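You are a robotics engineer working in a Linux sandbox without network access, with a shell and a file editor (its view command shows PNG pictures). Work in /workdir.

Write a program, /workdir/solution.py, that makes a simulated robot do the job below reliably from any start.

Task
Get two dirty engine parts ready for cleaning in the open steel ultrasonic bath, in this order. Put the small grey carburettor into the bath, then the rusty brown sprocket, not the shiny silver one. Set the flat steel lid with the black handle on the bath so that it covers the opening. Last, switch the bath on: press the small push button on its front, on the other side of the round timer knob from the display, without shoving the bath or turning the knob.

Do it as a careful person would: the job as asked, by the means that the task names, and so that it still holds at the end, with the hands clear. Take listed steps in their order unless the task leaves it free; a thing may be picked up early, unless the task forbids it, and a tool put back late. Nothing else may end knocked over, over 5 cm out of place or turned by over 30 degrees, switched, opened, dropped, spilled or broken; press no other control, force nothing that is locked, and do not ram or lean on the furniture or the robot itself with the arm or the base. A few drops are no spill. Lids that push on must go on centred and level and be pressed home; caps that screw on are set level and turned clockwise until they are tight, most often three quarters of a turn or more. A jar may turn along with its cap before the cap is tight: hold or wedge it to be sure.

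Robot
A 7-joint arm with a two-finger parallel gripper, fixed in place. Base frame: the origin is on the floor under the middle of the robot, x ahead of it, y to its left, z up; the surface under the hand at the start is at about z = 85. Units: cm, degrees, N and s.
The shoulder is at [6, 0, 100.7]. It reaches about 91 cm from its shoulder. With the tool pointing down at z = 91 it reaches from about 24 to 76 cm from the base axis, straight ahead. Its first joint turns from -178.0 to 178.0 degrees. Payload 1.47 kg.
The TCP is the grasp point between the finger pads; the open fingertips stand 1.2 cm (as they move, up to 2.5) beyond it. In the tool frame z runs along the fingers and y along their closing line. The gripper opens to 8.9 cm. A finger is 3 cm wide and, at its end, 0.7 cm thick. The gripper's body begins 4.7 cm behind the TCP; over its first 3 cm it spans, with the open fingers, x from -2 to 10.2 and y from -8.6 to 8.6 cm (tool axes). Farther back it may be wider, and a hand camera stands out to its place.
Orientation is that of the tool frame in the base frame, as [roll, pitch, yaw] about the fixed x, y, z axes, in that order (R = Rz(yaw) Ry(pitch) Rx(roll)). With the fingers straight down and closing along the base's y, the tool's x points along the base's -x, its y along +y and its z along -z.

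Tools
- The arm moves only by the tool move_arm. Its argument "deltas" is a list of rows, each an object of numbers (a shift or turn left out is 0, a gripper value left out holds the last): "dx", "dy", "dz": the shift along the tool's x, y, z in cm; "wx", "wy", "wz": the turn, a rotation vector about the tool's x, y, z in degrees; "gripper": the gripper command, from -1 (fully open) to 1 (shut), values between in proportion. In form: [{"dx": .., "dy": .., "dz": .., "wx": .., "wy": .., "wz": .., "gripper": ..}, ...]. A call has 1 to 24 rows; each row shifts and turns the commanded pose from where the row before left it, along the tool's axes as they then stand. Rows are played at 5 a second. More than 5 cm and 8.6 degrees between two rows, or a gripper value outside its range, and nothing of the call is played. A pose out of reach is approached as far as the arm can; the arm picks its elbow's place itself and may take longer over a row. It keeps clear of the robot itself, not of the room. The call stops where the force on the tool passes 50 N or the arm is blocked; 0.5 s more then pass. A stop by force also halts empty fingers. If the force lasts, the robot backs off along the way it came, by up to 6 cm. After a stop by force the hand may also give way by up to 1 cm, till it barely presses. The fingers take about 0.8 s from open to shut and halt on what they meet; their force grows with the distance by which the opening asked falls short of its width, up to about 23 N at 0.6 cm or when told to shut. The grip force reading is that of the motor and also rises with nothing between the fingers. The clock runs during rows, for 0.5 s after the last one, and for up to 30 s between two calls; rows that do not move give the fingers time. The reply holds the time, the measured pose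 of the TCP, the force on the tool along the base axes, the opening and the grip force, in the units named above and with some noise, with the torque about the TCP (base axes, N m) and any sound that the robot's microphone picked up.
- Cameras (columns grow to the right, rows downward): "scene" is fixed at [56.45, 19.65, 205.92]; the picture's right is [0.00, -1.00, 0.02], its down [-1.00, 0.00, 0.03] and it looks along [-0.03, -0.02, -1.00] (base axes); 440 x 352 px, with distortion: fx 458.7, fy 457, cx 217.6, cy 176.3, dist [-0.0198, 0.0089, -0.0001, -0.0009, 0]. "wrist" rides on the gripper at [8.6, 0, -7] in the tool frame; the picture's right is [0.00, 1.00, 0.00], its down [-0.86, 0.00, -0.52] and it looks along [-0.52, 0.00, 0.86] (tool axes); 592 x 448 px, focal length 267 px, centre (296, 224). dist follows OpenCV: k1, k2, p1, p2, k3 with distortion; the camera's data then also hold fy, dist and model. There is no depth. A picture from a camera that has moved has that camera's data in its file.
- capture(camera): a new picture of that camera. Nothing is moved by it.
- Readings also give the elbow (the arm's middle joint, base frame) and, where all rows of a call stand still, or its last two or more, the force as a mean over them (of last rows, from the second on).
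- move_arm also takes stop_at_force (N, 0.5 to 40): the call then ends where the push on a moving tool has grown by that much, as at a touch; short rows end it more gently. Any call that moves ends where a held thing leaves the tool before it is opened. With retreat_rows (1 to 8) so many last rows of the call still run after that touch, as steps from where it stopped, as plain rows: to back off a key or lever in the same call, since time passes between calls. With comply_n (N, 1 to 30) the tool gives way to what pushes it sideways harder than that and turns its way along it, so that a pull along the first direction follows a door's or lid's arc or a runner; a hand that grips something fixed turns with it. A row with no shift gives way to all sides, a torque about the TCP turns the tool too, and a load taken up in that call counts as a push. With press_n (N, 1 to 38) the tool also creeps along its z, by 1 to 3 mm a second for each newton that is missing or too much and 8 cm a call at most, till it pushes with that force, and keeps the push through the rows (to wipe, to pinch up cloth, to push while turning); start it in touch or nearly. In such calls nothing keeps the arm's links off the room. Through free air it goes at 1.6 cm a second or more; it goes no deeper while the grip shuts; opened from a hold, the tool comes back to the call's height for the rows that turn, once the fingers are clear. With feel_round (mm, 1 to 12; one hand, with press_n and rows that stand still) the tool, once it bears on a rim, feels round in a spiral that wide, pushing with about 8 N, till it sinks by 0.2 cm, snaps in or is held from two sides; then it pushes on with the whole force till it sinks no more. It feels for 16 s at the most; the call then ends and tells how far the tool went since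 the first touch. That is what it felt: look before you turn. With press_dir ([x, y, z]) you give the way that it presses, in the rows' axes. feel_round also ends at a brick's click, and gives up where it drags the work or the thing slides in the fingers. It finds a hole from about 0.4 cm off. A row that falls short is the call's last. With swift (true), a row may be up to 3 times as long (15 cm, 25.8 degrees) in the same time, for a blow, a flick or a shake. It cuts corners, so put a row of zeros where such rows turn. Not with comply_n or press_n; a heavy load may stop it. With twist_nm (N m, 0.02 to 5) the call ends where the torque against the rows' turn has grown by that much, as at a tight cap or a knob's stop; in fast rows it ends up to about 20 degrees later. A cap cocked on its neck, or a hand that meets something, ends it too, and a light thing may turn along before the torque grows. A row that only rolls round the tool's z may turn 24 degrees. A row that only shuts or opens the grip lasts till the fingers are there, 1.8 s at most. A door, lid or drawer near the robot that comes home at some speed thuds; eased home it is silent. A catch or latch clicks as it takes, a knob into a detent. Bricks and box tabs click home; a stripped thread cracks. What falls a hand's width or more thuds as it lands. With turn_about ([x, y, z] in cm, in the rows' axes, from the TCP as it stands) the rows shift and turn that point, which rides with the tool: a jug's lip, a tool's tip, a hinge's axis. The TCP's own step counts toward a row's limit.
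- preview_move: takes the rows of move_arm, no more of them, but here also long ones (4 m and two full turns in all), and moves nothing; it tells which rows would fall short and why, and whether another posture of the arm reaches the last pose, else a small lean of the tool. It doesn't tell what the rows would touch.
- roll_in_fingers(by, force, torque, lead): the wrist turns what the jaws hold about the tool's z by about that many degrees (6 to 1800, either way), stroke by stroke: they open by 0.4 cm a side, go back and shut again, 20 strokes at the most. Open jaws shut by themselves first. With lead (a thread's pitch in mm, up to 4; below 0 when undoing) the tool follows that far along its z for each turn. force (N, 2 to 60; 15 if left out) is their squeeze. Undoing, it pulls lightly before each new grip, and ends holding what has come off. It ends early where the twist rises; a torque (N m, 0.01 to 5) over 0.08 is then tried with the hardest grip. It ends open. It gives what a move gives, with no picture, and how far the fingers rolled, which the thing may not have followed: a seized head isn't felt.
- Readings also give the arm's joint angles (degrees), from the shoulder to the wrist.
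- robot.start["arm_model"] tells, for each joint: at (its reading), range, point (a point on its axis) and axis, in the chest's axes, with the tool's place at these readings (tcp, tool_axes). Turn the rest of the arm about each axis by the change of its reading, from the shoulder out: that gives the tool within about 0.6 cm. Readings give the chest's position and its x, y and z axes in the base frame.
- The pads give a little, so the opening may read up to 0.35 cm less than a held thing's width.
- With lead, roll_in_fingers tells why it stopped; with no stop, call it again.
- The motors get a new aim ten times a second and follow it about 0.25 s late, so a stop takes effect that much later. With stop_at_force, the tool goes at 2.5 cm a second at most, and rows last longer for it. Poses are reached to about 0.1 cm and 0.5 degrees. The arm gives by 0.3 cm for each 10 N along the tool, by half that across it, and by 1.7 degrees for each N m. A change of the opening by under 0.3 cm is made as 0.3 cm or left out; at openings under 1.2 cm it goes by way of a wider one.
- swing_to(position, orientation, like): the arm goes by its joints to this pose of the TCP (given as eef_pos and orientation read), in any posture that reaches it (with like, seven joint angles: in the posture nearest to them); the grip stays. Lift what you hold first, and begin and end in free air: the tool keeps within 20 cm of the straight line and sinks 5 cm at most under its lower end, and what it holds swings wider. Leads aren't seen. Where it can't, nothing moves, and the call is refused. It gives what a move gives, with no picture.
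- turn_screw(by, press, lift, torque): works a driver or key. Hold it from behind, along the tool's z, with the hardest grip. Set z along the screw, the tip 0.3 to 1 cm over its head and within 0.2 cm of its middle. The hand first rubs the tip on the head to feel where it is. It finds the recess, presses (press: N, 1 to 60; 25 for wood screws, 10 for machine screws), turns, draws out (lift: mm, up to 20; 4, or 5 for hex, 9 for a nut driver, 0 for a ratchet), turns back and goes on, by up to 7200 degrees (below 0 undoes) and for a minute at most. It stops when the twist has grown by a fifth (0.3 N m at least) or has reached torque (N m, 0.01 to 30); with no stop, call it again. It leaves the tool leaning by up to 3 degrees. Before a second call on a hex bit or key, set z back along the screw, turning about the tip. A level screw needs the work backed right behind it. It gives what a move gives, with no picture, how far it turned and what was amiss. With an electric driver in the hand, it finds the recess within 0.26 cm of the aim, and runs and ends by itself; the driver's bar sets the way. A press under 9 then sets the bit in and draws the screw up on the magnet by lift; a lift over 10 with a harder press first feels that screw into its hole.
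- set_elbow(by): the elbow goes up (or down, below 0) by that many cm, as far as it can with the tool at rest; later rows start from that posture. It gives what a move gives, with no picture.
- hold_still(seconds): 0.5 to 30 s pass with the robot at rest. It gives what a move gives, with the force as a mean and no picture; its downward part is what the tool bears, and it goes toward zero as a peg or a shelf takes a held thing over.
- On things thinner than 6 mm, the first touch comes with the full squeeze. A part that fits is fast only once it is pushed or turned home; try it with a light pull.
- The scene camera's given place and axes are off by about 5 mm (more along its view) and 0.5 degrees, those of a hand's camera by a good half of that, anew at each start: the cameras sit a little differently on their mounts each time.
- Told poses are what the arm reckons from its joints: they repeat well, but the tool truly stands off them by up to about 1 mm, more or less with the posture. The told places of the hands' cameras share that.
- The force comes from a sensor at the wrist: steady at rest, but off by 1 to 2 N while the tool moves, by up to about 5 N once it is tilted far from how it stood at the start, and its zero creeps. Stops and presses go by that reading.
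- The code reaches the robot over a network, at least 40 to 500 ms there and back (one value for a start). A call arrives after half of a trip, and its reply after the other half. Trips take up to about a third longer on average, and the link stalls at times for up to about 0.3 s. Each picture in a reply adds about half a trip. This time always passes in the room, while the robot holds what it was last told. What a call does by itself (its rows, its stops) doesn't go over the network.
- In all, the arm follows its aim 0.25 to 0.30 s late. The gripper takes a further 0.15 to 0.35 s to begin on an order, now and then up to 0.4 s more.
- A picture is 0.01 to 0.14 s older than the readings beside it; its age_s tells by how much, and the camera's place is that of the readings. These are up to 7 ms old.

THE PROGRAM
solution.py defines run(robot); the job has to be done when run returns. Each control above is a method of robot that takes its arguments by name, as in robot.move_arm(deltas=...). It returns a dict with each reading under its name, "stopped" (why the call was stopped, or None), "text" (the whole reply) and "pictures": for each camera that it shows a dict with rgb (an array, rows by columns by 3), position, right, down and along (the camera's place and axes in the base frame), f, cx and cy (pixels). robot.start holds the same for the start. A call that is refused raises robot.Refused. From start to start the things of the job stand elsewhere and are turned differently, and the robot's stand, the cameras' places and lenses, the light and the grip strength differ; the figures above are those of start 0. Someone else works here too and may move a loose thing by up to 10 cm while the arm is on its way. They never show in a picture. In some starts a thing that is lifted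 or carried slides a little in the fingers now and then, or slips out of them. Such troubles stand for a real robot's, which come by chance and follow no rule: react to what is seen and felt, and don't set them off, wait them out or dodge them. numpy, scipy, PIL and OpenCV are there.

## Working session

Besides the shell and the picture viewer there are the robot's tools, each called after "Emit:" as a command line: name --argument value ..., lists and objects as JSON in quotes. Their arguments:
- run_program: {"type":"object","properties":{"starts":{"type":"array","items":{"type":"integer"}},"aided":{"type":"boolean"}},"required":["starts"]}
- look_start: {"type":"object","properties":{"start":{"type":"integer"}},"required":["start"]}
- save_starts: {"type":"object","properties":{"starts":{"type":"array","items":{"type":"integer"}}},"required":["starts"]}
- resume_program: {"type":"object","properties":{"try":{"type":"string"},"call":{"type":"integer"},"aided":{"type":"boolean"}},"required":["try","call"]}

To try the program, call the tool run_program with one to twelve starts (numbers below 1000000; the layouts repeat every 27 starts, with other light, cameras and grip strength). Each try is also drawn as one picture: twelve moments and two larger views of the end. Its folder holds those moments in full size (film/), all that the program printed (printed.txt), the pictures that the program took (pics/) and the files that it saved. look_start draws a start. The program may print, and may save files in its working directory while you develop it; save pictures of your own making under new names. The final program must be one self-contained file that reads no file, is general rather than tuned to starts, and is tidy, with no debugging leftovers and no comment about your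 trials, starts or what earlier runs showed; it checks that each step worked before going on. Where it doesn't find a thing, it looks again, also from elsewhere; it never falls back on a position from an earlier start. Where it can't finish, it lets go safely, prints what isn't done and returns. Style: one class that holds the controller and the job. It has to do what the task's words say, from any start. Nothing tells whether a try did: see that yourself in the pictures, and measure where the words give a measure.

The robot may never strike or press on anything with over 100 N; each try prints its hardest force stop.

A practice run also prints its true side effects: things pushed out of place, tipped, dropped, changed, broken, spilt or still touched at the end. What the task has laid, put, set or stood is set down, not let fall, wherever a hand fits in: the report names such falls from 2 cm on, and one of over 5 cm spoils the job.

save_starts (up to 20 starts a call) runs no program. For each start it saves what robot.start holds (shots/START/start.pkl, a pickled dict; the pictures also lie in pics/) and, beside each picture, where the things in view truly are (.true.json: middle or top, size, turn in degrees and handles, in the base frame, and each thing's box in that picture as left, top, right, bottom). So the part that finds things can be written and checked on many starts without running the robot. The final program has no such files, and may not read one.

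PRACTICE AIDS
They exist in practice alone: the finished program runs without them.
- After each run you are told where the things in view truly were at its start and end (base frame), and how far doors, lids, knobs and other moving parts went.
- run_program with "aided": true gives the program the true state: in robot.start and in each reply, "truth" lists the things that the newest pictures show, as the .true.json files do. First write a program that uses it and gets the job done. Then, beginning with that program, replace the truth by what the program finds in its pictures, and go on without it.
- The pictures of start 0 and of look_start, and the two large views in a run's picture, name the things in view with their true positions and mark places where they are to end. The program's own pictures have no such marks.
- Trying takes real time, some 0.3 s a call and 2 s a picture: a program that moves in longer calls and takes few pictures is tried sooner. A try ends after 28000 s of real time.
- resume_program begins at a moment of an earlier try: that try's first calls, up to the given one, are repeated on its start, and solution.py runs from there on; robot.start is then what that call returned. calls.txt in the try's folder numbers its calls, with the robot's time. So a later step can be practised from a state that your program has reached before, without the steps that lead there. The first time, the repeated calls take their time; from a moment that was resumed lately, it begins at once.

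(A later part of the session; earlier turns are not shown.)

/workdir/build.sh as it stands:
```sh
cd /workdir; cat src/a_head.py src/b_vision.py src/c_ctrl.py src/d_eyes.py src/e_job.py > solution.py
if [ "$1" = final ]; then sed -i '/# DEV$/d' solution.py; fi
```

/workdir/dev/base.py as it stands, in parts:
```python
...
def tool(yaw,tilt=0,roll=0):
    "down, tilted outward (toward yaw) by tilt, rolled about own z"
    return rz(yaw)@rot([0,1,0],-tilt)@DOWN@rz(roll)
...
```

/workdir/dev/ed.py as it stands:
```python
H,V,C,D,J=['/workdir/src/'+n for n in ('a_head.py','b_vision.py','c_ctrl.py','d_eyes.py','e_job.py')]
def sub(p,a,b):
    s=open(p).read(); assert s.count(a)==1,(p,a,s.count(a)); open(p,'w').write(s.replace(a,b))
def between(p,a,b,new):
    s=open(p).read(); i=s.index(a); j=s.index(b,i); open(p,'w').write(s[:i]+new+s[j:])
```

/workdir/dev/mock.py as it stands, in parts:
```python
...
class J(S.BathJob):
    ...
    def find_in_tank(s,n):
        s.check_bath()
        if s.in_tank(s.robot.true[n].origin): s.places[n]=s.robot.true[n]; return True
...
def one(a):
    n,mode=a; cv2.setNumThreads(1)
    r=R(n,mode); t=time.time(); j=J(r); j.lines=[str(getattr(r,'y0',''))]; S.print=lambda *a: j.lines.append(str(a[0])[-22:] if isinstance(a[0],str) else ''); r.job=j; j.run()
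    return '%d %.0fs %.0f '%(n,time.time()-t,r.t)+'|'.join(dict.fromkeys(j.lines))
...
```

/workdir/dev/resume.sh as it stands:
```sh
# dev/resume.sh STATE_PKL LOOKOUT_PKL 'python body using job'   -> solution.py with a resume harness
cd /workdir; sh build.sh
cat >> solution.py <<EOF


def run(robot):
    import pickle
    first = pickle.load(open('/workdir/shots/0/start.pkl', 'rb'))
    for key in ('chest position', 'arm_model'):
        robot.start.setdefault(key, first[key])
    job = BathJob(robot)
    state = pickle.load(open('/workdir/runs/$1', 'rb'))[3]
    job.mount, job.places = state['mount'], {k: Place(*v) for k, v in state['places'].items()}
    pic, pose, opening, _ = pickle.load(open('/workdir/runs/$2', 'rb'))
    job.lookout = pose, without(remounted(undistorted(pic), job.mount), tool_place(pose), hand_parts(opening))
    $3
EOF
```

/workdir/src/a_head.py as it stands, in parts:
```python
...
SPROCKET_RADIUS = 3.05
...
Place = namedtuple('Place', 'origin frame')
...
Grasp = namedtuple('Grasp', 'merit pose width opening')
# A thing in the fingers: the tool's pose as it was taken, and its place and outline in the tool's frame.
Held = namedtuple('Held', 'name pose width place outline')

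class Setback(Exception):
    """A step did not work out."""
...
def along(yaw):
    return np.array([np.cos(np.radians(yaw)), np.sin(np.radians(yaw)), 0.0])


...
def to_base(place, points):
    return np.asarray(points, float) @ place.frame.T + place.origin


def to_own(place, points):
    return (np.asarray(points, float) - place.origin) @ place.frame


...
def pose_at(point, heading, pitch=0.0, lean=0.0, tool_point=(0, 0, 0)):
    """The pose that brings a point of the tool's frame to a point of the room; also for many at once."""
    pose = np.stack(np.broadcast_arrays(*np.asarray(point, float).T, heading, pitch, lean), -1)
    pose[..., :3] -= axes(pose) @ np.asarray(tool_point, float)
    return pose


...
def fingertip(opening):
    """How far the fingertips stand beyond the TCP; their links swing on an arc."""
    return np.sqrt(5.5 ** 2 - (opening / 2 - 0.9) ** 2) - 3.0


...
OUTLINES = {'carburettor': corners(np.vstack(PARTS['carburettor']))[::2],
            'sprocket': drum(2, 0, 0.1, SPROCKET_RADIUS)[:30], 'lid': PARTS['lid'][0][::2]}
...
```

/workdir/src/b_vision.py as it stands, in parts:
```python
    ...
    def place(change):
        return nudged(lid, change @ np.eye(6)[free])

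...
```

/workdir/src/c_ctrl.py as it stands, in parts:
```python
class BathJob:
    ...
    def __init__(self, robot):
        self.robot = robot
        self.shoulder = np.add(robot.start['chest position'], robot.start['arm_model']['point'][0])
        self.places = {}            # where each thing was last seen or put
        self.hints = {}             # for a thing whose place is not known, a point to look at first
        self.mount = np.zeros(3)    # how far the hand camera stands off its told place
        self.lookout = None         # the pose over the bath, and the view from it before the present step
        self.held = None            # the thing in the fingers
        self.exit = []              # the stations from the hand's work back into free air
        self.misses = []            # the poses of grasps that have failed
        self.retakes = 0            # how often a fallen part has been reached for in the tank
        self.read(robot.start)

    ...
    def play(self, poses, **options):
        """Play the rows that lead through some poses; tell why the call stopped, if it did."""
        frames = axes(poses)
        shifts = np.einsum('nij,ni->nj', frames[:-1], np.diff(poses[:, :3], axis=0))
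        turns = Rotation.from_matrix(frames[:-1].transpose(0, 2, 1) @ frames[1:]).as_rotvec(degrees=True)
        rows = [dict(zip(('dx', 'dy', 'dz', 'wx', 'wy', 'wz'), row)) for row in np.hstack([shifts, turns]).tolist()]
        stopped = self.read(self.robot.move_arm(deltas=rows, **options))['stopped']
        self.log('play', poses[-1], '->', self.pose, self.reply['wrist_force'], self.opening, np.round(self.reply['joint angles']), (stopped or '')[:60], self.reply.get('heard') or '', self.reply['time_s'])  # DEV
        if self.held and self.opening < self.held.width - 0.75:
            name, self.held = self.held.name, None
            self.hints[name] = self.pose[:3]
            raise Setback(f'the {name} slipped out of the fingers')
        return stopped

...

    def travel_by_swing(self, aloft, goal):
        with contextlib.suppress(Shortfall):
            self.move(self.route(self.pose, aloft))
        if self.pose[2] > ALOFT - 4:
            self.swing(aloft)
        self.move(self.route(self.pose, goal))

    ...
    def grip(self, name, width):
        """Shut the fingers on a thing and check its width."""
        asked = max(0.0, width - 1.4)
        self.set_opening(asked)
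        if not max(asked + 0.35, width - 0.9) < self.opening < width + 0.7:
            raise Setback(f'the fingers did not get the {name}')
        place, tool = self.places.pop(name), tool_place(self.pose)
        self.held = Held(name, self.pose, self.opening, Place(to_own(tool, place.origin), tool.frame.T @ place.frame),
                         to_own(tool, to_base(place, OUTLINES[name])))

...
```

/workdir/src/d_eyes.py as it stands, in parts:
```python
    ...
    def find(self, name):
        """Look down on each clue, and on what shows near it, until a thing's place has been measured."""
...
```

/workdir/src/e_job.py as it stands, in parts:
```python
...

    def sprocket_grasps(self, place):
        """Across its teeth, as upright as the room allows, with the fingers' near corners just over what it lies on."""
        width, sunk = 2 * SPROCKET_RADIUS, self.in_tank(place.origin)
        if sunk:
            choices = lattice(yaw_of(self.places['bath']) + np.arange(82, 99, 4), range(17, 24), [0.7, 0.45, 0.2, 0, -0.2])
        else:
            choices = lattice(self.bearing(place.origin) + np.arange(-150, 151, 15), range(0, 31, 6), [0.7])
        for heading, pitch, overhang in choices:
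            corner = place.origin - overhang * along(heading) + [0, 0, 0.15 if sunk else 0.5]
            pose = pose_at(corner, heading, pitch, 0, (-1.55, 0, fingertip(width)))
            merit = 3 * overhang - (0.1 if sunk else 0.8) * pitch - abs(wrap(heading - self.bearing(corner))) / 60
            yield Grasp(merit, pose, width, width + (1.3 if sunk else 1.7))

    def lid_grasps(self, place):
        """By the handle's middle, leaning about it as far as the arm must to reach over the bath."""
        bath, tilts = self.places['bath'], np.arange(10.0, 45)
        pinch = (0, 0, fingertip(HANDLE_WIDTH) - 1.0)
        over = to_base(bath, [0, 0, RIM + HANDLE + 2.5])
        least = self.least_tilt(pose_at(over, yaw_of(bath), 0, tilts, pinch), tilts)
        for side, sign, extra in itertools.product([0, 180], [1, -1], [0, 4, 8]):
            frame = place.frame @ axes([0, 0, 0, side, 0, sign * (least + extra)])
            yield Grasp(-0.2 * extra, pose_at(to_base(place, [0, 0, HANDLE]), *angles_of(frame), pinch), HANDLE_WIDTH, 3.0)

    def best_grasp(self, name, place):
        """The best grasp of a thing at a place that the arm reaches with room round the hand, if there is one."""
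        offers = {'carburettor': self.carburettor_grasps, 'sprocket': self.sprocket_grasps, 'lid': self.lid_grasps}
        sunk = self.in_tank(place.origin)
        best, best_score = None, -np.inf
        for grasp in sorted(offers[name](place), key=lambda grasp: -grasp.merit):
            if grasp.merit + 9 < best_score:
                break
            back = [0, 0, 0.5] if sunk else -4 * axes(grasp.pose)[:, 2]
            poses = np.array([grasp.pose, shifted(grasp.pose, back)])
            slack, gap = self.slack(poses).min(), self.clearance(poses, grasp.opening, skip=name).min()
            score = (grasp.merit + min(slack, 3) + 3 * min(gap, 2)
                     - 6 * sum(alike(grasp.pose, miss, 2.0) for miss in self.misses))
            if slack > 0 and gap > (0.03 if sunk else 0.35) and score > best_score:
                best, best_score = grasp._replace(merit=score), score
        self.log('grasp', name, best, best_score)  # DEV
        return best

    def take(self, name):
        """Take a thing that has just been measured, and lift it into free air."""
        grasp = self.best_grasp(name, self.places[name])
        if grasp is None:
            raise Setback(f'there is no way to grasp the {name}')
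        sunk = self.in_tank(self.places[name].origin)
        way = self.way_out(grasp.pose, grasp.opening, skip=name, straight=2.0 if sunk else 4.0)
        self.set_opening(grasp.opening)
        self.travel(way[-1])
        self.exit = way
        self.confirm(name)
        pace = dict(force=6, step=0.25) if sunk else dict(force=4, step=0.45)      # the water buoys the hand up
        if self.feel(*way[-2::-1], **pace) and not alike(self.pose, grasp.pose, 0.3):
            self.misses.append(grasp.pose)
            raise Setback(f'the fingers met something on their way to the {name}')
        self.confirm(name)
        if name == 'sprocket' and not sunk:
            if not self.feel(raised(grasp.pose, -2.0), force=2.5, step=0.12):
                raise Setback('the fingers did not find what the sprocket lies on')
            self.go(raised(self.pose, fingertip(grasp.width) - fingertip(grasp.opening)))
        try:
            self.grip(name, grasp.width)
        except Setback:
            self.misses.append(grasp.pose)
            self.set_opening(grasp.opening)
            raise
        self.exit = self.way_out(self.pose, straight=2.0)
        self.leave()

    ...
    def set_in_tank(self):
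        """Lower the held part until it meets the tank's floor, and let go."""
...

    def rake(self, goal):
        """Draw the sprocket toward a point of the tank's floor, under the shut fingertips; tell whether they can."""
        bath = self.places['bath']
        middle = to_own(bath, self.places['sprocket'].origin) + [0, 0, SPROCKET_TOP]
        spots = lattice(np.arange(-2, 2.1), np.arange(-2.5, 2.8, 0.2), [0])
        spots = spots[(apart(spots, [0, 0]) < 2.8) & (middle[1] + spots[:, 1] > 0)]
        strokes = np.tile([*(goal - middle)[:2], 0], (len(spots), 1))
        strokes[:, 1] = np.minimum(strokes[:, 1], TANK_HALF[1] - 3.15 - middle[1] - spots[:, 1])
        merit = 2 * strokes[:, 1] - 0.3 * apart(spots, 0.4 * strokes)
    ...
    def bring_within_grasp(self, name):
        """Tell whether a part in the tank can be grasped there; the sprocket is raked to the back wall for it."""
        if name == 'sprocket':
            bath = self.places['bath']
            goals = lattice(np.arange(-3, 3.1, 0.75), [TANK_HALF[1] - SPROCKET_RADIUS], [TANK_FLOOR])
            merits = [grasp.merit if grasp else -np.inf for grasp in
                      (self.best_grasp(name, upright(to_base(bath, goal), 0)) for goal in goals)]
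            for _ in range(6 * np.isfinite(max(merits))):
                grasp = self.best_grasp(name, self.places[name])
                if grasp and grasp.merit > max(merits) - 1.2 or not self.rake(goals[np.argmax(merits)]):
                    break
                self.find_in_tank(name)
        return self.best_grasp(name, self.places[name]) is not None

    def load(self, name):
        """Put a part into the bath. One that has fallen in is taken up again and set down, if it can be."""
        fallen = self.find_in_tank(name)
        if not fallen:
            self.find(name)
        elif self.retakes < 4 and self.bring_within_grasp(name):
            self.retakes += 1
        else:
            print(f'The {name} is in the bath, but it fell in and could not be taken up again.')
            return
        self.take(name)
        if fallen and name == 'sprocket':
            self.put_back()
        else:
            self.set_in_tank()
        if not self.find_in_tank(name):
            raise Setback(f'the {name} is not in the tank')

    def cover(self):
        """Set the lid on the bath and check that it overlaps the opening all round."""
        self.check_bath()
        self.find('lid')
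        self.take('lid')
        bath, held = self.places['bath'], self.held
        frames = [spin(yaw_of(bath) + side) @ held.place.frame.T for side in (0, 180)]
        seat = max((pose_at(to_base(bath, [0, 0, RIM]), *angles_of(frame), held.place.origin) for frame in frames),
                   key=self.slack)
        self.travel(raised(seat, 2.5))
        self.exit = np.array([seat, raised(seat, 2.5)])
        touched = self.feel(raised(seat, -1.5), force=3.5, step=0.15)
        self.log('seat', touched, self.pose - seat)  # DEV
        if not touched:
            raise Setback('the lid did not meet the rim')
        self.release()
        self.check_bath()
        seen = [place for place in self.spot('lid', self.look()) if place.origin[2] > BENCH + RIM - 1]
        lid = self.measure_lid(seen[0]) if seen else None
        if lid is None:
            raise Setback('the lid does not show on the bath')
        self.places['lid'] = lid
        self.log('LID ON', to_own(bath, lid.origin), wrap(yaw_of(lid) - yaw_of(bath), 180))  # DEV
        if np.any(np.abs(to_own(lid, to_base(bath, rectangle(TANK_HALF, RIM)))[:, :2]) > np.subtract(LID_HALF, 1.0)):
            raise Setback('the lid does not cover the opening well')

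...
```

View /workdir/runs/029_start7/film.png

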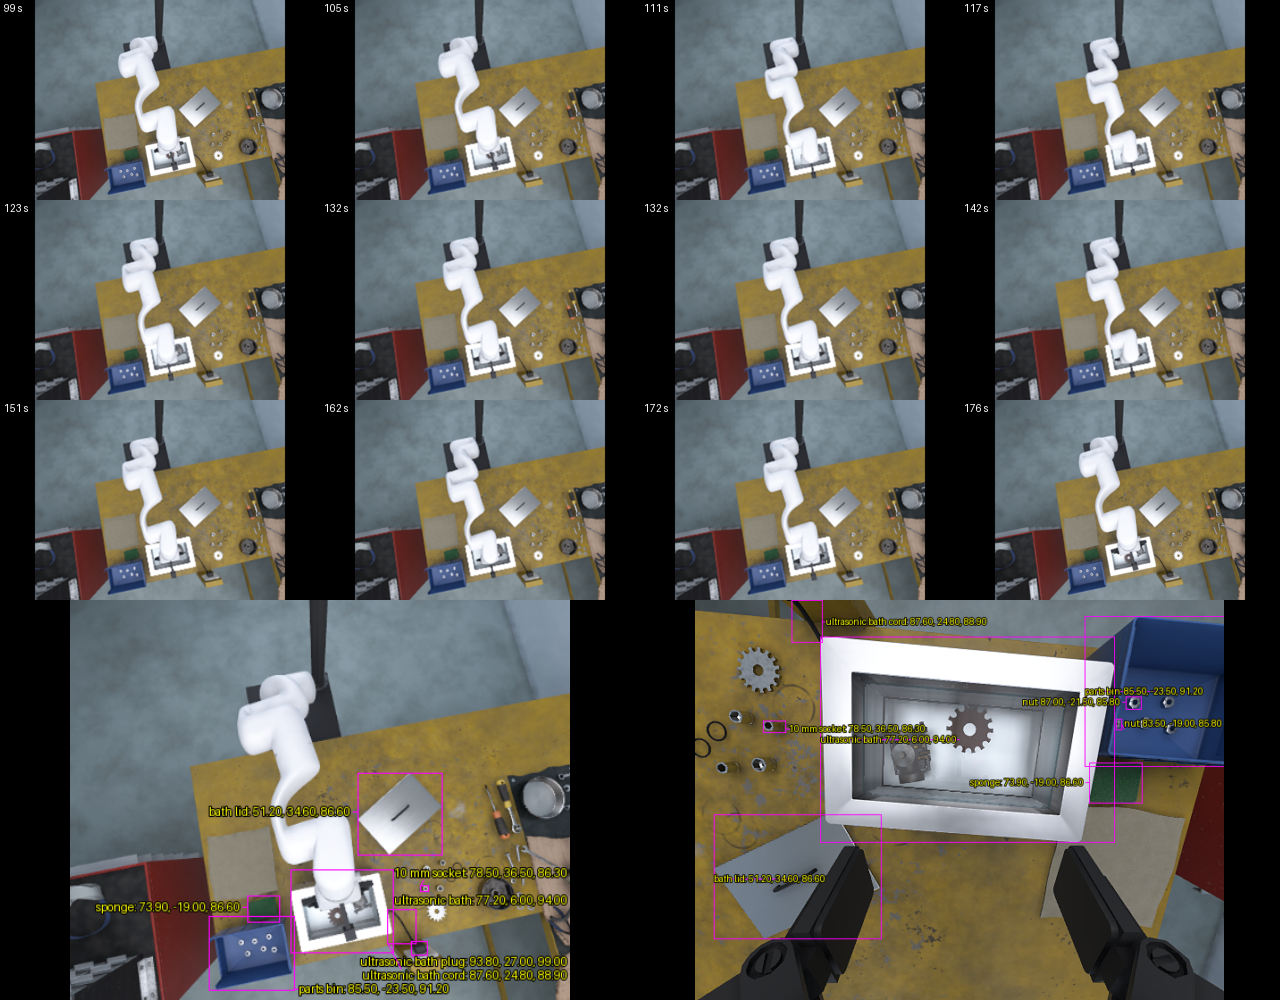

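```bash
cd /workdir
cd dev; python - <<'E'
from ed import *
sub(H,"# A thing in the fingers: the tool's pose as it was taken, and its place and outline in the tool's frame.\nHeld = namedtuple('Held', 'name pose width place outline')",
"# A thing in the fingers: the tool's pose as it was taken, the opening on it and the least that still tells of it,\n# and its place and outline in the tool's frame.\nHeld = namedtuple('Held', 'name pose width least place outline')")
sub(C,"if self.held and self.opening < self.held.width - 0.75:","if self.held and self.opening < self.held.least:")
sub(C,"""        self.held = Held(name, self.pose, self.opening, Place(to_own(tool, place.origin), tool.frame.T @ place.frame),
                         to_own(tool, to_base(place, OUTLINES[name])))""",
"""        self.held = Held(name, self.pose, self.opening, asked + 0.35,
                         Place(to_own(tool, place.origin), tool.frame.T @ place.frame),
                         to_own(tool, to_base(place, OUTLINES[name])))""")
E
cd ..; grep -h -B1 'SETBACK.*slipped' runs/02[4-7]*/log.txt | cut -c1-250; sed -n 14,26p runs/023_start2/calls.txt
```

```text
play [ 73.99  16.26 109.03  14.63  18.     5.5 ] -> [ 57.92  20.05 109.4   21.1   15.5    3.4 ] [0.1, -0.2, 0.3] 1.48 [ 66.   4. -48.  98.   8.  64.  -6.] stopped in row 8: the held thing left the tool; the commande thud 118.2
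SETBACK the carburettor slipped out of the fingers
--
play [48.15 40.44 95.53 59.2  -0.3  14.9 ] -> [48.12 40.33 93.5  59.2  -0.2  14.9 ] [-0.1, -0.3, 0.1] 0.0 [ 170.  -58. -100.   83.  -42.   84.    8.] stopped in row 5: the held thing left the tool; the commande  459.9
SETBACK the lid slipped out of the fingers
--
play [48.22 40.07 95.56 56.9   0.2  15.3 ] -> [48.19 40.05 94.87 56.8   0.2  15.3 ] [-0.1, -0.5, -0.2] 0.0 [168. -60. -95.  83. -45.  86.  11.] stopped in row 7: the held thing left the tool; the commande  571.9
SETBACK the lid slipped out of the fingers
--
play [ 77.88   4.52 109.03   0.05  21.     0.  ] -> [ 77.9    4.56 108.95   0.3   20.8   -0.2 ] [0.0, 0.0, -0.7] 4.68 [ 1. 38.  7. 50. -6. 71.  6.] stopped in row 16: the held thing left the tool; the command thud 97.0
SETBACK the sprocket slipped out of the fingers
--
play [47.59 16.88 99.03 14.8  11.7  -0.1 ] -> [47.58 16.88 98.38 14.8  11.8  -0.1 ] [-0.3, 0.1, 0.0] 1.41 [ 11. -13.  11. 131.   1.  50.   7.] stopped in row 7: the held thing left the tool; the commande  46.2
SETBACK the carburettor slipped out of the fingers
--
play [ 74.49  11.74 109.52  92.52   0.1  -14.2 ] -> [ 54.69  38.25 104.05  78.     0.3  -13.9 ] [-0.2, -0.2, -0.1] 0.0 [ 28.  22.  18.  80. -19.  72. -29.] stopped in row 5: the held thing left the tool; the commande  132.3
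SETBACK the lid slipped out of the fingers
--
play [52.86 -2.15 98.85 15.2  12.1   0.2 ] -> [52.93 -2.19 97.97 15.2  12.2   0.2 ] [-0.2, -0.4, 0.3] 1.4 [-13.  -8.   8. 127.   7.  50. -24.] stopped in row 7: the held thing left the tool; the commande  37.4
SETBACK the carburettor slipped out of the fingers
--
play [ 76.92   5.1  109.39   0.2   20.9    0.1 ] -> [ 76.93   5.05 106.03   0.2   16.9    0.  ] [0.2, 0.2, -0.6] 4.72 [ 2. 38.  6. 53. -5. 72.  6.] stopped in row 11: the held thing left the tool; the command  150.7
SETBACK the sprocket slipped out of the fingers
14 47.8 s capture
15 49.3 s move_arm
16 51.6 s move_arm
17 55.1 s move_arm
18 57.1 s move_arm
19 57.4 s capture
20 60.8 s move_arm
21 62.9 s move_arm
22 66.5 s move_arm
23 69.8 s move_arm
24 71.2 s move_arm
25 74.2 s move_arm
26 78.2 s move_arm
```

```bash
cd /workdir; sh dev/resume.sh 023_start2/p07_look_from_check_bath.pkl 023_start2/p01_look_from_close_in.pkl "print(job.attempt(job.load,'carburettor',tries=2))"
```

```text
(no output)
```

Emit:
resume_program --try "023_start2" --call 18

```text
start 2: the program ran to its end; ended at 105 s after 17 calls; force stops 0; side effects: none; picture: runs/030_start2/film.png
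truly, at the start (base frame, cm): carburettor middle [35.4, -37.8, 89.3], turned 30.0 degrees; ultrasonic bath middle [62.4, -46.8, 94.0], turned -135.0 degrees; worn drive sprocket middle [32.2, -28.1, 85.3], turned -63.0 degrees; bath lid middle [67.7, 2.8, 86.6], turned -117.0 degrees; ultrasonic bath power button middle [49.3, -47.1, 87.6], slid to -0.0 (shut 0.0, open 0.2)
truly, at the end (base frame, cm): ultrasonic bath middle [62.4, -46.8, 94.0], turned -135.0 degrees; worn drive sprocket middle [32.2, -28.1, 85.3], turned -63.0 degrees; bath lid middle [67.7, 2.8, 86.6], turned -117.0 degrees; ultrasonic bath timer knob middle [53.2, -42.4, 88.2], turned to 0.0 degrees (shut 0.0, open 270.0); ultrasonic bath plug middle [89.0, -43.7, 99.0], turned -135.0 degrees; ultrasonic bath cord middle [83.1, -40.8, 88.9]; sponge middle [42.4, -62.2, 86.6]; parts bin middle [47.4, -73.5, 91.2], turned -45.0 degrees; 10 mm socket middle [84.9, -26.2, 86.3], turned 35.0 degrees; nut middle [49.9, -73.2, 85.8], turned -112.0 degrees
truly, parts that move: ultrasonic bath power button slides from 0 (shut) to 2 (open) mm: -0 at the start, -0 to -0 on the way, -0 at the end; ultrasonic bath timer knob turns from 0 (shut) to 270 (open) degrees: 0 at the start, 0 to 0 on the way, 0 at the end
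None
```

```bash
cd /workdir; mkdir -p src_old/with_rake; cp src/*.py src_old/with_rake/
cd dev; python - <<'E'
from ed import *
between(J,"    def rake(self, goal):","    def cover(self):",'''    def load(self, name):
        """Put a part into the bath. A carburettor that has fallen in is moved to the far end, if it can be."""
        if not self.find_in_tank(name):
            self.find(name)
        elif name == 'sprocket' or self.retakes == 3 or not self.best_grasp(name):
            print(f'The {name} is in the bath, but it fell in and was not set down.')
            return
        else:
            self.retakes += 1
        self.take(name)
        self.set_in_tank()
        if not self.find_in_tank(name):
            raise Setback(f'the {name} is not in the tank')

''')
between(J,"    def sprocket_grasps(self, place):","    def lid_grasps",'''    def sprocket_grasps(self, place):
        """Across its teeth, as upright as the room allows, with the fingers' near corners just over its level."""
        width, bearing = 2 * SPROCKET_RADIUS, self.bearing(place.origin)
        for turn, pitch in itertools.product(range(-150, 151, 15), range(0, 31, 6)):
            corner = place.origin - 0.7 * along(bearing + turn) + [0, 0, 0.5]
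            pose = pose_at(corner, bearing + turn, pitch, 0, (-1.55, 0, fingertip(width)))
            yield Grasp(-0.8 * pitch - abs(turn) / 60, pose, width, width + 1.7)

''')
sub(J,'''    def best_grasp(self, name, place):
        """The best grasp of a thing at a place that the arm reaches with room round the hand, if there is one."""
''','''    def best_grasp(self, name):
        """The best grasp of a thing that the arm reaches with room round the hand, if there is one."""
        place = self.places[name]
''')
sub(J,"grasp = self.best_grasp(name, self.places[name])","grasp = self.best_grasp(name)")
sub(J,"if name == 'sprocket' and not sunk:","if name == 'sprocket':")
sub(C,"# how often a fallen part has been reached for in the tank","# how often the carburettor has been reached for in the tank")
sub(C,"    def travel_by_swing(self, aloft, goal):\n","    def travel_by_swing(self, aloft, goal):\n        \"\"\"Rise as far as the arm can toward a high pose, swing into the upright posture there, and go on.\"\"\"\n")
E
cd ..; sh build.sh; cat dev/mock.py; nproc
```

```text
import sys,json,pickle,time,os,numpy as np
os.environ['OMP_NUM_THREADS']='1'
sys.path.insert(0,'/workdir'); sys.path.insert(0,'/workdir/dev'); os.chdir('/tmp')
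import solution as S
from solution import *
from data import shots
from scipy.spatial.transform import Rotation as Rot
DOWNS=[(-.2,-.97,.14),(-.19,.93,.3),(-.13,.99,-.1),(.91,0,-.42),(.93,0,.37),(.7,.3,.65),(-1,0,0),(-.8,0,-.6),(-.85,.31,-.42)]
class R:
    class Refused(Exception): pass
    def __init__(s,n,mode):
        _,s.start,_,T=next(shots(rng=[n])); rng=np.random.default_rng(n+1000*mode)
        s.true={k:(upright([*t['centre'][:2],85],t['yaw']+90*(k=='bath')*0) if k=='bath' else rested(k,upright([*t['centre'][:2],0],t['yaw']),85)) for k,t in T.items()}
        if to_own(s.true['bath'],[6,0,100])[1]>0: s.true['bath']=upright(s.true['bath'].origin,yaw_of(s.true['bath'])+180)
        b=s.true['bath']
        if mode in(1,2,4):
            d=np.array(DOWNS[rng.integers(len(DOWNS))],float); d/=np.linalg.norm(d)
            fr=spin(rng.uniform(0,360))@Rot.align_vectors([[0,0,-1]],[d])[0].as_matrix()
            o=s.true['carburettor'].origin if mode==1 else to_base(b,[rng.uniform(-6,6),rng.uniform(-1.5,1.5),0]) if mode==2 else to_base(b,[rng.uniform(-12,12),-rng.uniform(14,19),0])
            s.true['carburettor']=rested('carburettor',Place(o,fr),91 if mode==2 else 85)
        if mode==3: s.true['sprocket']=upright(to_base(b,[rng.uniform(-10,10),-7.4,18]),0)
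        if mode==6: s.true['sprocket']=upright(to_base(b,[-np.sign(-to_own(b,[6,0,0])[0])*rng.uniform(-0.5,6),rng.uniform(-2.9,2.9),6]),0); s.y0=to_own(b,s.true['sprocket'].origin)[:2].round(1)
        if mode==5: s.true['sprocket']=upright(to_base(b,[rng.uniform(-12,12),-rng.uniform(12,17),0]),0)
        s.p=np.array(s.start['eef_pos']); s.R=Rot.from_euler('xyz',s.start['orientation'],degrees=True).as_matrix(); s.w=8.9; s.t=0
    def rep(s,stopped=None):
        return {'eef_pos':s.p.tolist(),'orientation':Rot.from_matrix(s.R).as_euler('xyz',degrees=True).tolist(),'width':s.w,'wrist_force':[0,0,0],'joint angles':[0]*7,'gripper_force':0,'stopped':stopped,'time_s':s.t,'text':''}
    def swing_to(s,position,orientation,like):
        s.p=np.array(position); s.R=Rot.from_euler('xyz',orientation,degrees=True).as_matrix(); return s.rep()
    def move_arm(s,deltas,stop_at_force=None,retreat_rows=0,**kw):
        assert 1<=len(deltas)<=24
        j=s.job
        for r in deltas:
            s.t+=.2
            if 'gripper' in r:
                s.w=j.gw or (1-r['gripper'])/2*8.9; continue
            d=np.array([r['dx'],r['dy'],r['dz']]); w=np.array([r['wx'],r['wy'],r['wz']])
            assert np.linalg.norm(d)<=5 and np.linalg.norm(w)<=8.6,(d,w)
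            s.p=s.p+s.R@d; s.R=s.R@Rot.from_rotvec(w,degrees=True).as_matrix()
            j.read(s.rep())
            if j.slack(j.pose)<-.05: j.lines.append('SLACK%.2f'%j.slack(j.pose))
            if stop_at_force:
                low=to_base(tool_place(j.pose),hand_outline(round(s.w,1)))[:,2].min()
                keep=j.places; j.places={'bath':keep['bath']}; c=j.clearance(j.pose)[0]; j.places=keep
                if low<85 or c<0: return s.rep('force')
        return s.rep()
class J(S.BathJob):
    gw=None
    def look(s): return None
    def overview(s,p): return None
    def spot(s,name,view): return [] if s.in_tank(s.robot.true[name].origin) and name!='bath' else [s.places.get(name) or s.robot.true[name]]
    def grip(s,name,width):
        s.gw=width
        try: super().grip(name,width)
        finally: s.gw=None
    def release(s):
        n=s.held.name; super().release(); s.robot.true[n]=s.places[n]
    def measure_bath(s,g): s.lookout=s.pose,None; return s.robot.true['bath']
    def measure_lid(s,g): return s.robot.true['lid']
    def measure_part(s,n,g):
        if n=='carburettor':
            p=s.look_pose(g.origin,26,70)
            if p is None: s.lines.append('noside')
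            else: s.look_from(p)
        return s.robot.true[n]
    def check_bath(s): s.look_from(s.lookout[0])
    def confirm(s,n): pass
    def find_in_tank(s,n):
        s.check_bath()
        if s.in_tank(s.robot.true[n].origin): s.places[n]=s.robot.true[n]; return True
    def log(s,*a):
        if a[0]=='SETBACK': s.lines.append(str(a[1]))
        if a[0]=='grasp' and a[2] and sys._getframe(2).f_code.co_name=='take': s.lines.append('g%s w%.1f p%.0f h%.1f'%(a[1][0],a[2].width,a[2].pose[4]+abs(a[2].pose[5]),a[2].pose[2]-fingertip(a[2].width)-s.level_under(s.places[a[1]].origin)))
        if a[0]=='berth':
            lo,hi=a[3]; s.lines.append('x%.1f y%.1f p%.0f l%.0f c%.2f/%.2f n%d'%(*(lo+hi)[:2]/2,a[1][4],a[1][5],a[4][0],a[4][1:].min(),len(a[4])))
        if a[0]=='rake': s.lines.append('rake%.1f,%.1f p%.0f'%(*a[4][:2],a[5][4])); s.robot.true['sprocket']=upright(to_base(s.places['bath'],a[1]+a[4]-[0,0,.6]),0)
        if a[0]=='down': s.lines.append('fall%.1f'%a[1][2])
lit=[0]
S.find_button=lambda v,b: np.array([9.5,-9.2,2.6])
def lamp(*a): lit[0]+=1; return lit[0]%2==0
S.lamp_is_lit=lamp
def one(a):
    n,mode=a; cv2.setNumThreads(1)
    r=R(n,mode); t=time.time(); j=J(r); j.lines=[str(getattr(r,'y0',''))]; S.print=lambda *a: j.lines.append(str(a[0])[-22:] if isinstance(a[0],str) else ''); r.job=j; j.run()
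    return '%d %.0fs %.0f '%(n,time.time()-t,r.t)+'|'.join(dict.fromkeys(j.lines))
if __name__=='__main__':
    from multiprocessing import Pool
    mode=int(sys.argv[1])
    with Pool(2) as p:
        for l in p.imap(one,[(int(n),mode) for n in (sys.argv[2:] or range(27))]): print(l[:260])
2
```

```bash
cd /workdir/dev; export OPENBLAS_NUM_THREADS=1; time python mock.py 0 2>&1 | cut -c1-210
```

```text
0 5s 117 |gc w2.8 p12 h5.1|x-6.8 y-1.0 p14 l7 c0.50/0.91 n9|fall-0.1|gs w6.1 p0 h0.5|x2.3 y2.9 p12 l0 c0.15/0.15 n11|gl w0.9 p14 h1.1
1 5s 108 |gc w2.8 p12 h5.1|x-5.3 y-1.1 p12 l7 c0.50/1.27 n8|fall-0.1|gs w6.1 p0 h0.5|x2.3 y2.9 p12 l0 c0.15/0.14 n11|gl w0.9 p18 h1.1
2 4s 108 |gc w2.8 p12 h4.9|x-6.8 y-0.9 p14 l7 c0.49/0.90 n8|fall-0.1|gs w6.1 p0 h0.5|x2.3 y1.4 p12 l0 c0.29/0.62 n11|fall0.4|gl w0.9 p20 h1.1
3 5s 114 |gc w2.9 p12 h4.9|x-6.5 y-0.9 p12 l7 c0.50/0.87 n8|fall-0.1|gs w6.1 p0 h0.5|x2.3 y1.4 p12 l0 c0.29/0.63 n11|fall0.4|gl w0.9 p20 h1.1
4 4s 108 |gc w2.8 p12 h5.1|x6.7 y-0.9 p15 l-7 c0.44/0.89 n8|fall-0.1|gs w6.1 p0 h0.5|x-2.3 y2.9 p12 l0 c0.15/0.15 n11|gl w0.9 p15 h1.1
5 5s 121 |gc w2.8 p16 h4.9|x-6.5 y-0.9 p18 l7 c0.50/0.88 n8|fall-0.1|gs w6.1 p0 h0.5|x1.5 y3.0 p21 l7 c0.14/0.15 n11|gl w0.9 p26 h1.0
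6 5s 113 |gc w2.8 p16 h4.9|x-6.7 y-0.9 p18 l7 c0.50/0.89 n9|fall-0.1|gs w6.1 p0 h0.5|x1.5 y3.0 p20 l7 c0.15/0.15 n11|gl w0.9 p26 h1.0
7 5s 107 |gc w2.8 p12 h4.9|x-6.8 y-1.0 p15 l7 c0.49/0.91 n8|fall-0.1|gs w6.1 p0 h0.5|x2.3 y2.9 p12 l0 c0.15/0.15 n11|gl w0.9 p17 h1.1
8 5s 117 |gc w2.8 p12 h4.9|x-6.7 y-0.9 p12 l7 c0.48/0.90 n8|fall-0.1|gs w6.1 p0 h0.5|x2.3 y2.9 p12 l0 c0.15/0.15 n11|gl w0.9 p14 h1.1
9 5s 108 |gc w2.8 p12 h5.1|x-6.9 y-1.1 p12 l14 c0.48/0.92 n8|fall-0.1|gs w6.1 p0 h0.5|x2.3 y2.9 p12 l0 c0.15/0.14 n11|gl w0.9 p18 h1.1
10 6s 105 |gc w2.8 p12 h4.9|x-6.8 y-1.0 p15 l7 c0.49/0.91 n8|fall-0.1|gs w6.1 p0 h0.5|x2.3 y2.9 p12 l0 c0.15/0.15 n11|gl w0.9 p14 h1.1
11 9s 107 |gc w2.8 p18 h4.9|x-6.6 y-0.9 p20 l7 c0.41/0.89 n8|fall-0.1|gs w6.1 p0 h0.5|x2.3 y3.1 p24 l0 c0.06/0.14 n10|fall1.4|gl w0.9 p28 h1.0
12 8s 107 |gc w2.8 p12 h5.1|x-6.9 y-1.1 p12 l14 c0.48/0.92 n8|fall-0.1|gs w6.1 p0 h0.5|x2.3 y1.4 p12 l0 c0.29/0.62 n11|fall0.4|gl w0.9 p20 h1.1
13 5s 108 |gc w2.8 p12 h5.1|x-5.3 y-1.1 p14 l7 c0.50/1.13 n8|fall-0.1|gs w6.1 p0 h0.5|x2.3 y2.9 p12 l0 c0.15/0.14 n11|gl w0.9 p18 h1.1
14 8s 103 |gc w2.8 p18 h6.2|x5.6 y-0.8 p18 l0 c0.50/0.99 n8|fall-0.1|gs w6.1 p0 h0.5|x-2.3 y1.4 p14 l0 c0.02/0.40 n11|fall0.1|gl w0.9 p21 h1.1
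15 9s 109 |gc w2.8 p18 h4.9|x-6.9 y-1.1 p18 l14 c0.50/0.92 n8|fall-0.1|gs w6.1 p0 h0.5|x2.3 y3.1 p24 l0 c0.06/0.14 n10|fall1.4|gl w0.9 p28 h1.0
16 10s 107 |gc w2.9 p22 h4.9|x-6.9 y-1.1 p20 l14 c0.50/0.92 n8|fall-0.1|gs w6.1 p0 h0.5|x1.5 y3.0 p22 l7 c0.07/0.14 n10|fall0.7|gl w0.9 p27 h1.0
17 5s 122 |gc w2.8 p12 h5.1|x-6.9 y-1.1 p12 l14 c0.43/0.92 n8|fall-0.1|gs w6.1 p0 h0.5|x2.3 y2.9 p12 l0 c0.15/0.14 n11|gl w0.9 p18 h1.1
18 6s 106 |gc w2.8 p12 h5.1|x5.8 y-0.9 p12 l-7 c0.50/1.04 n8|fall-0.1|gs w6.1 p0 h0.5|x-1.5 y1.4 p14 l-7 c0.20/0.41 n11|fall0.2|gl w0.9 p20 h1.1
19 8s 108 |gc w2.9 p12 h4.9|x-6.5 y-0.9 p12 l7 c0.50/0.87 n8|fall-0.1|gs w6.1 p0 h0.5|x2.3 y2.9 p12 l0 c0.15/0.14 n11|gl w0.9 p18 h1.1
20 7s 111 |gc w2.8 p12 h5.1|x-5.3 y-1.1 p12 l7 c0.50/1.27 n8|fall-0.1|gs w6.1 p0 h0.5|x1.5 y1.4 p14 l7 c0.20/0.41 n11|fall0.2|gl w0.9 p20 h1.1
21 7s 113 |gc w2.9 p12 h4.9|x-6.5 y-0.9 p12 l7 c0.50/0.87 n8|fall-0.1|gs w6.1 p0 h0.5|x2.3 y1.4 p12 l0 c0.29/0.68 n11|fall0.4|gl w0.9 p20 h1.1
22 9s 115 |gc w2.8 p12 h5.1|x-6.9 y-1.1 p12 l14 c0.48/0.92 n8|fall-0.1|gs w6.1 p0 h0.5|x2.3 y1.4 p14 l0 c0.15/0.40 n11|fall0.1|gl w0.9 p22 h1.0
23 7s 119 |gc w2.8 p12 h5.1|x5.8 y-0.9 p12 l-7 c0.50/1.04 n8|fall-0.1|gs w6.1 p0 h0.5|x-1.5 y1.4 p14 l-7 c0.20/0.41 n11|fall0.2|gl w0.9 p20 h1.1
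24 6s 112 |gc w2.8 p14 h4.9|x-6.8 y-0.9 p15 l7 c0.48/0.90 n8|fall-0.1|gs w6.1 p0 h0.5|x2.3 y3.0 p20 l0 c0.15/0.14 n11|gl w0.9 p24 h1.0
25 5s 114 |gc w2.8 p12 h4.9|x-6.6 y-0.9 p12 l7 c0.50/0.89 n8|fall-0.1|gs w6.1 p0 h0.5|x2.3 y1.4 p12 l0 c0.29/0.62 n11|fall0.4|gl w0.9 p20 h1.1
26 6s 111 |gc w2.8 p15 h4.9|x-6.7 y-0.9 p16 l7 c0.50/0.90 n8|fall-0.1|gs w6.1 p0 h0.5|x0.8 y1.4 p14 l7 c0.20/0.41 n11|fall0.2|gl w0.9 p24 h1.0
real	1m28.128s
user	2m44.890s
sys	0m2.074s
```

```bash
cd /workdir/dev; export OPENBLAS_NUM_THREADS=1; mkdir -p /tmp/mk; (for m in 1 2 3 4 5; do python mock.py $m > /tmp/mk/m$m.txt 2>&1; done) >/dev/null 2>&1 &
sleep 3
```

```text
(no output)
```

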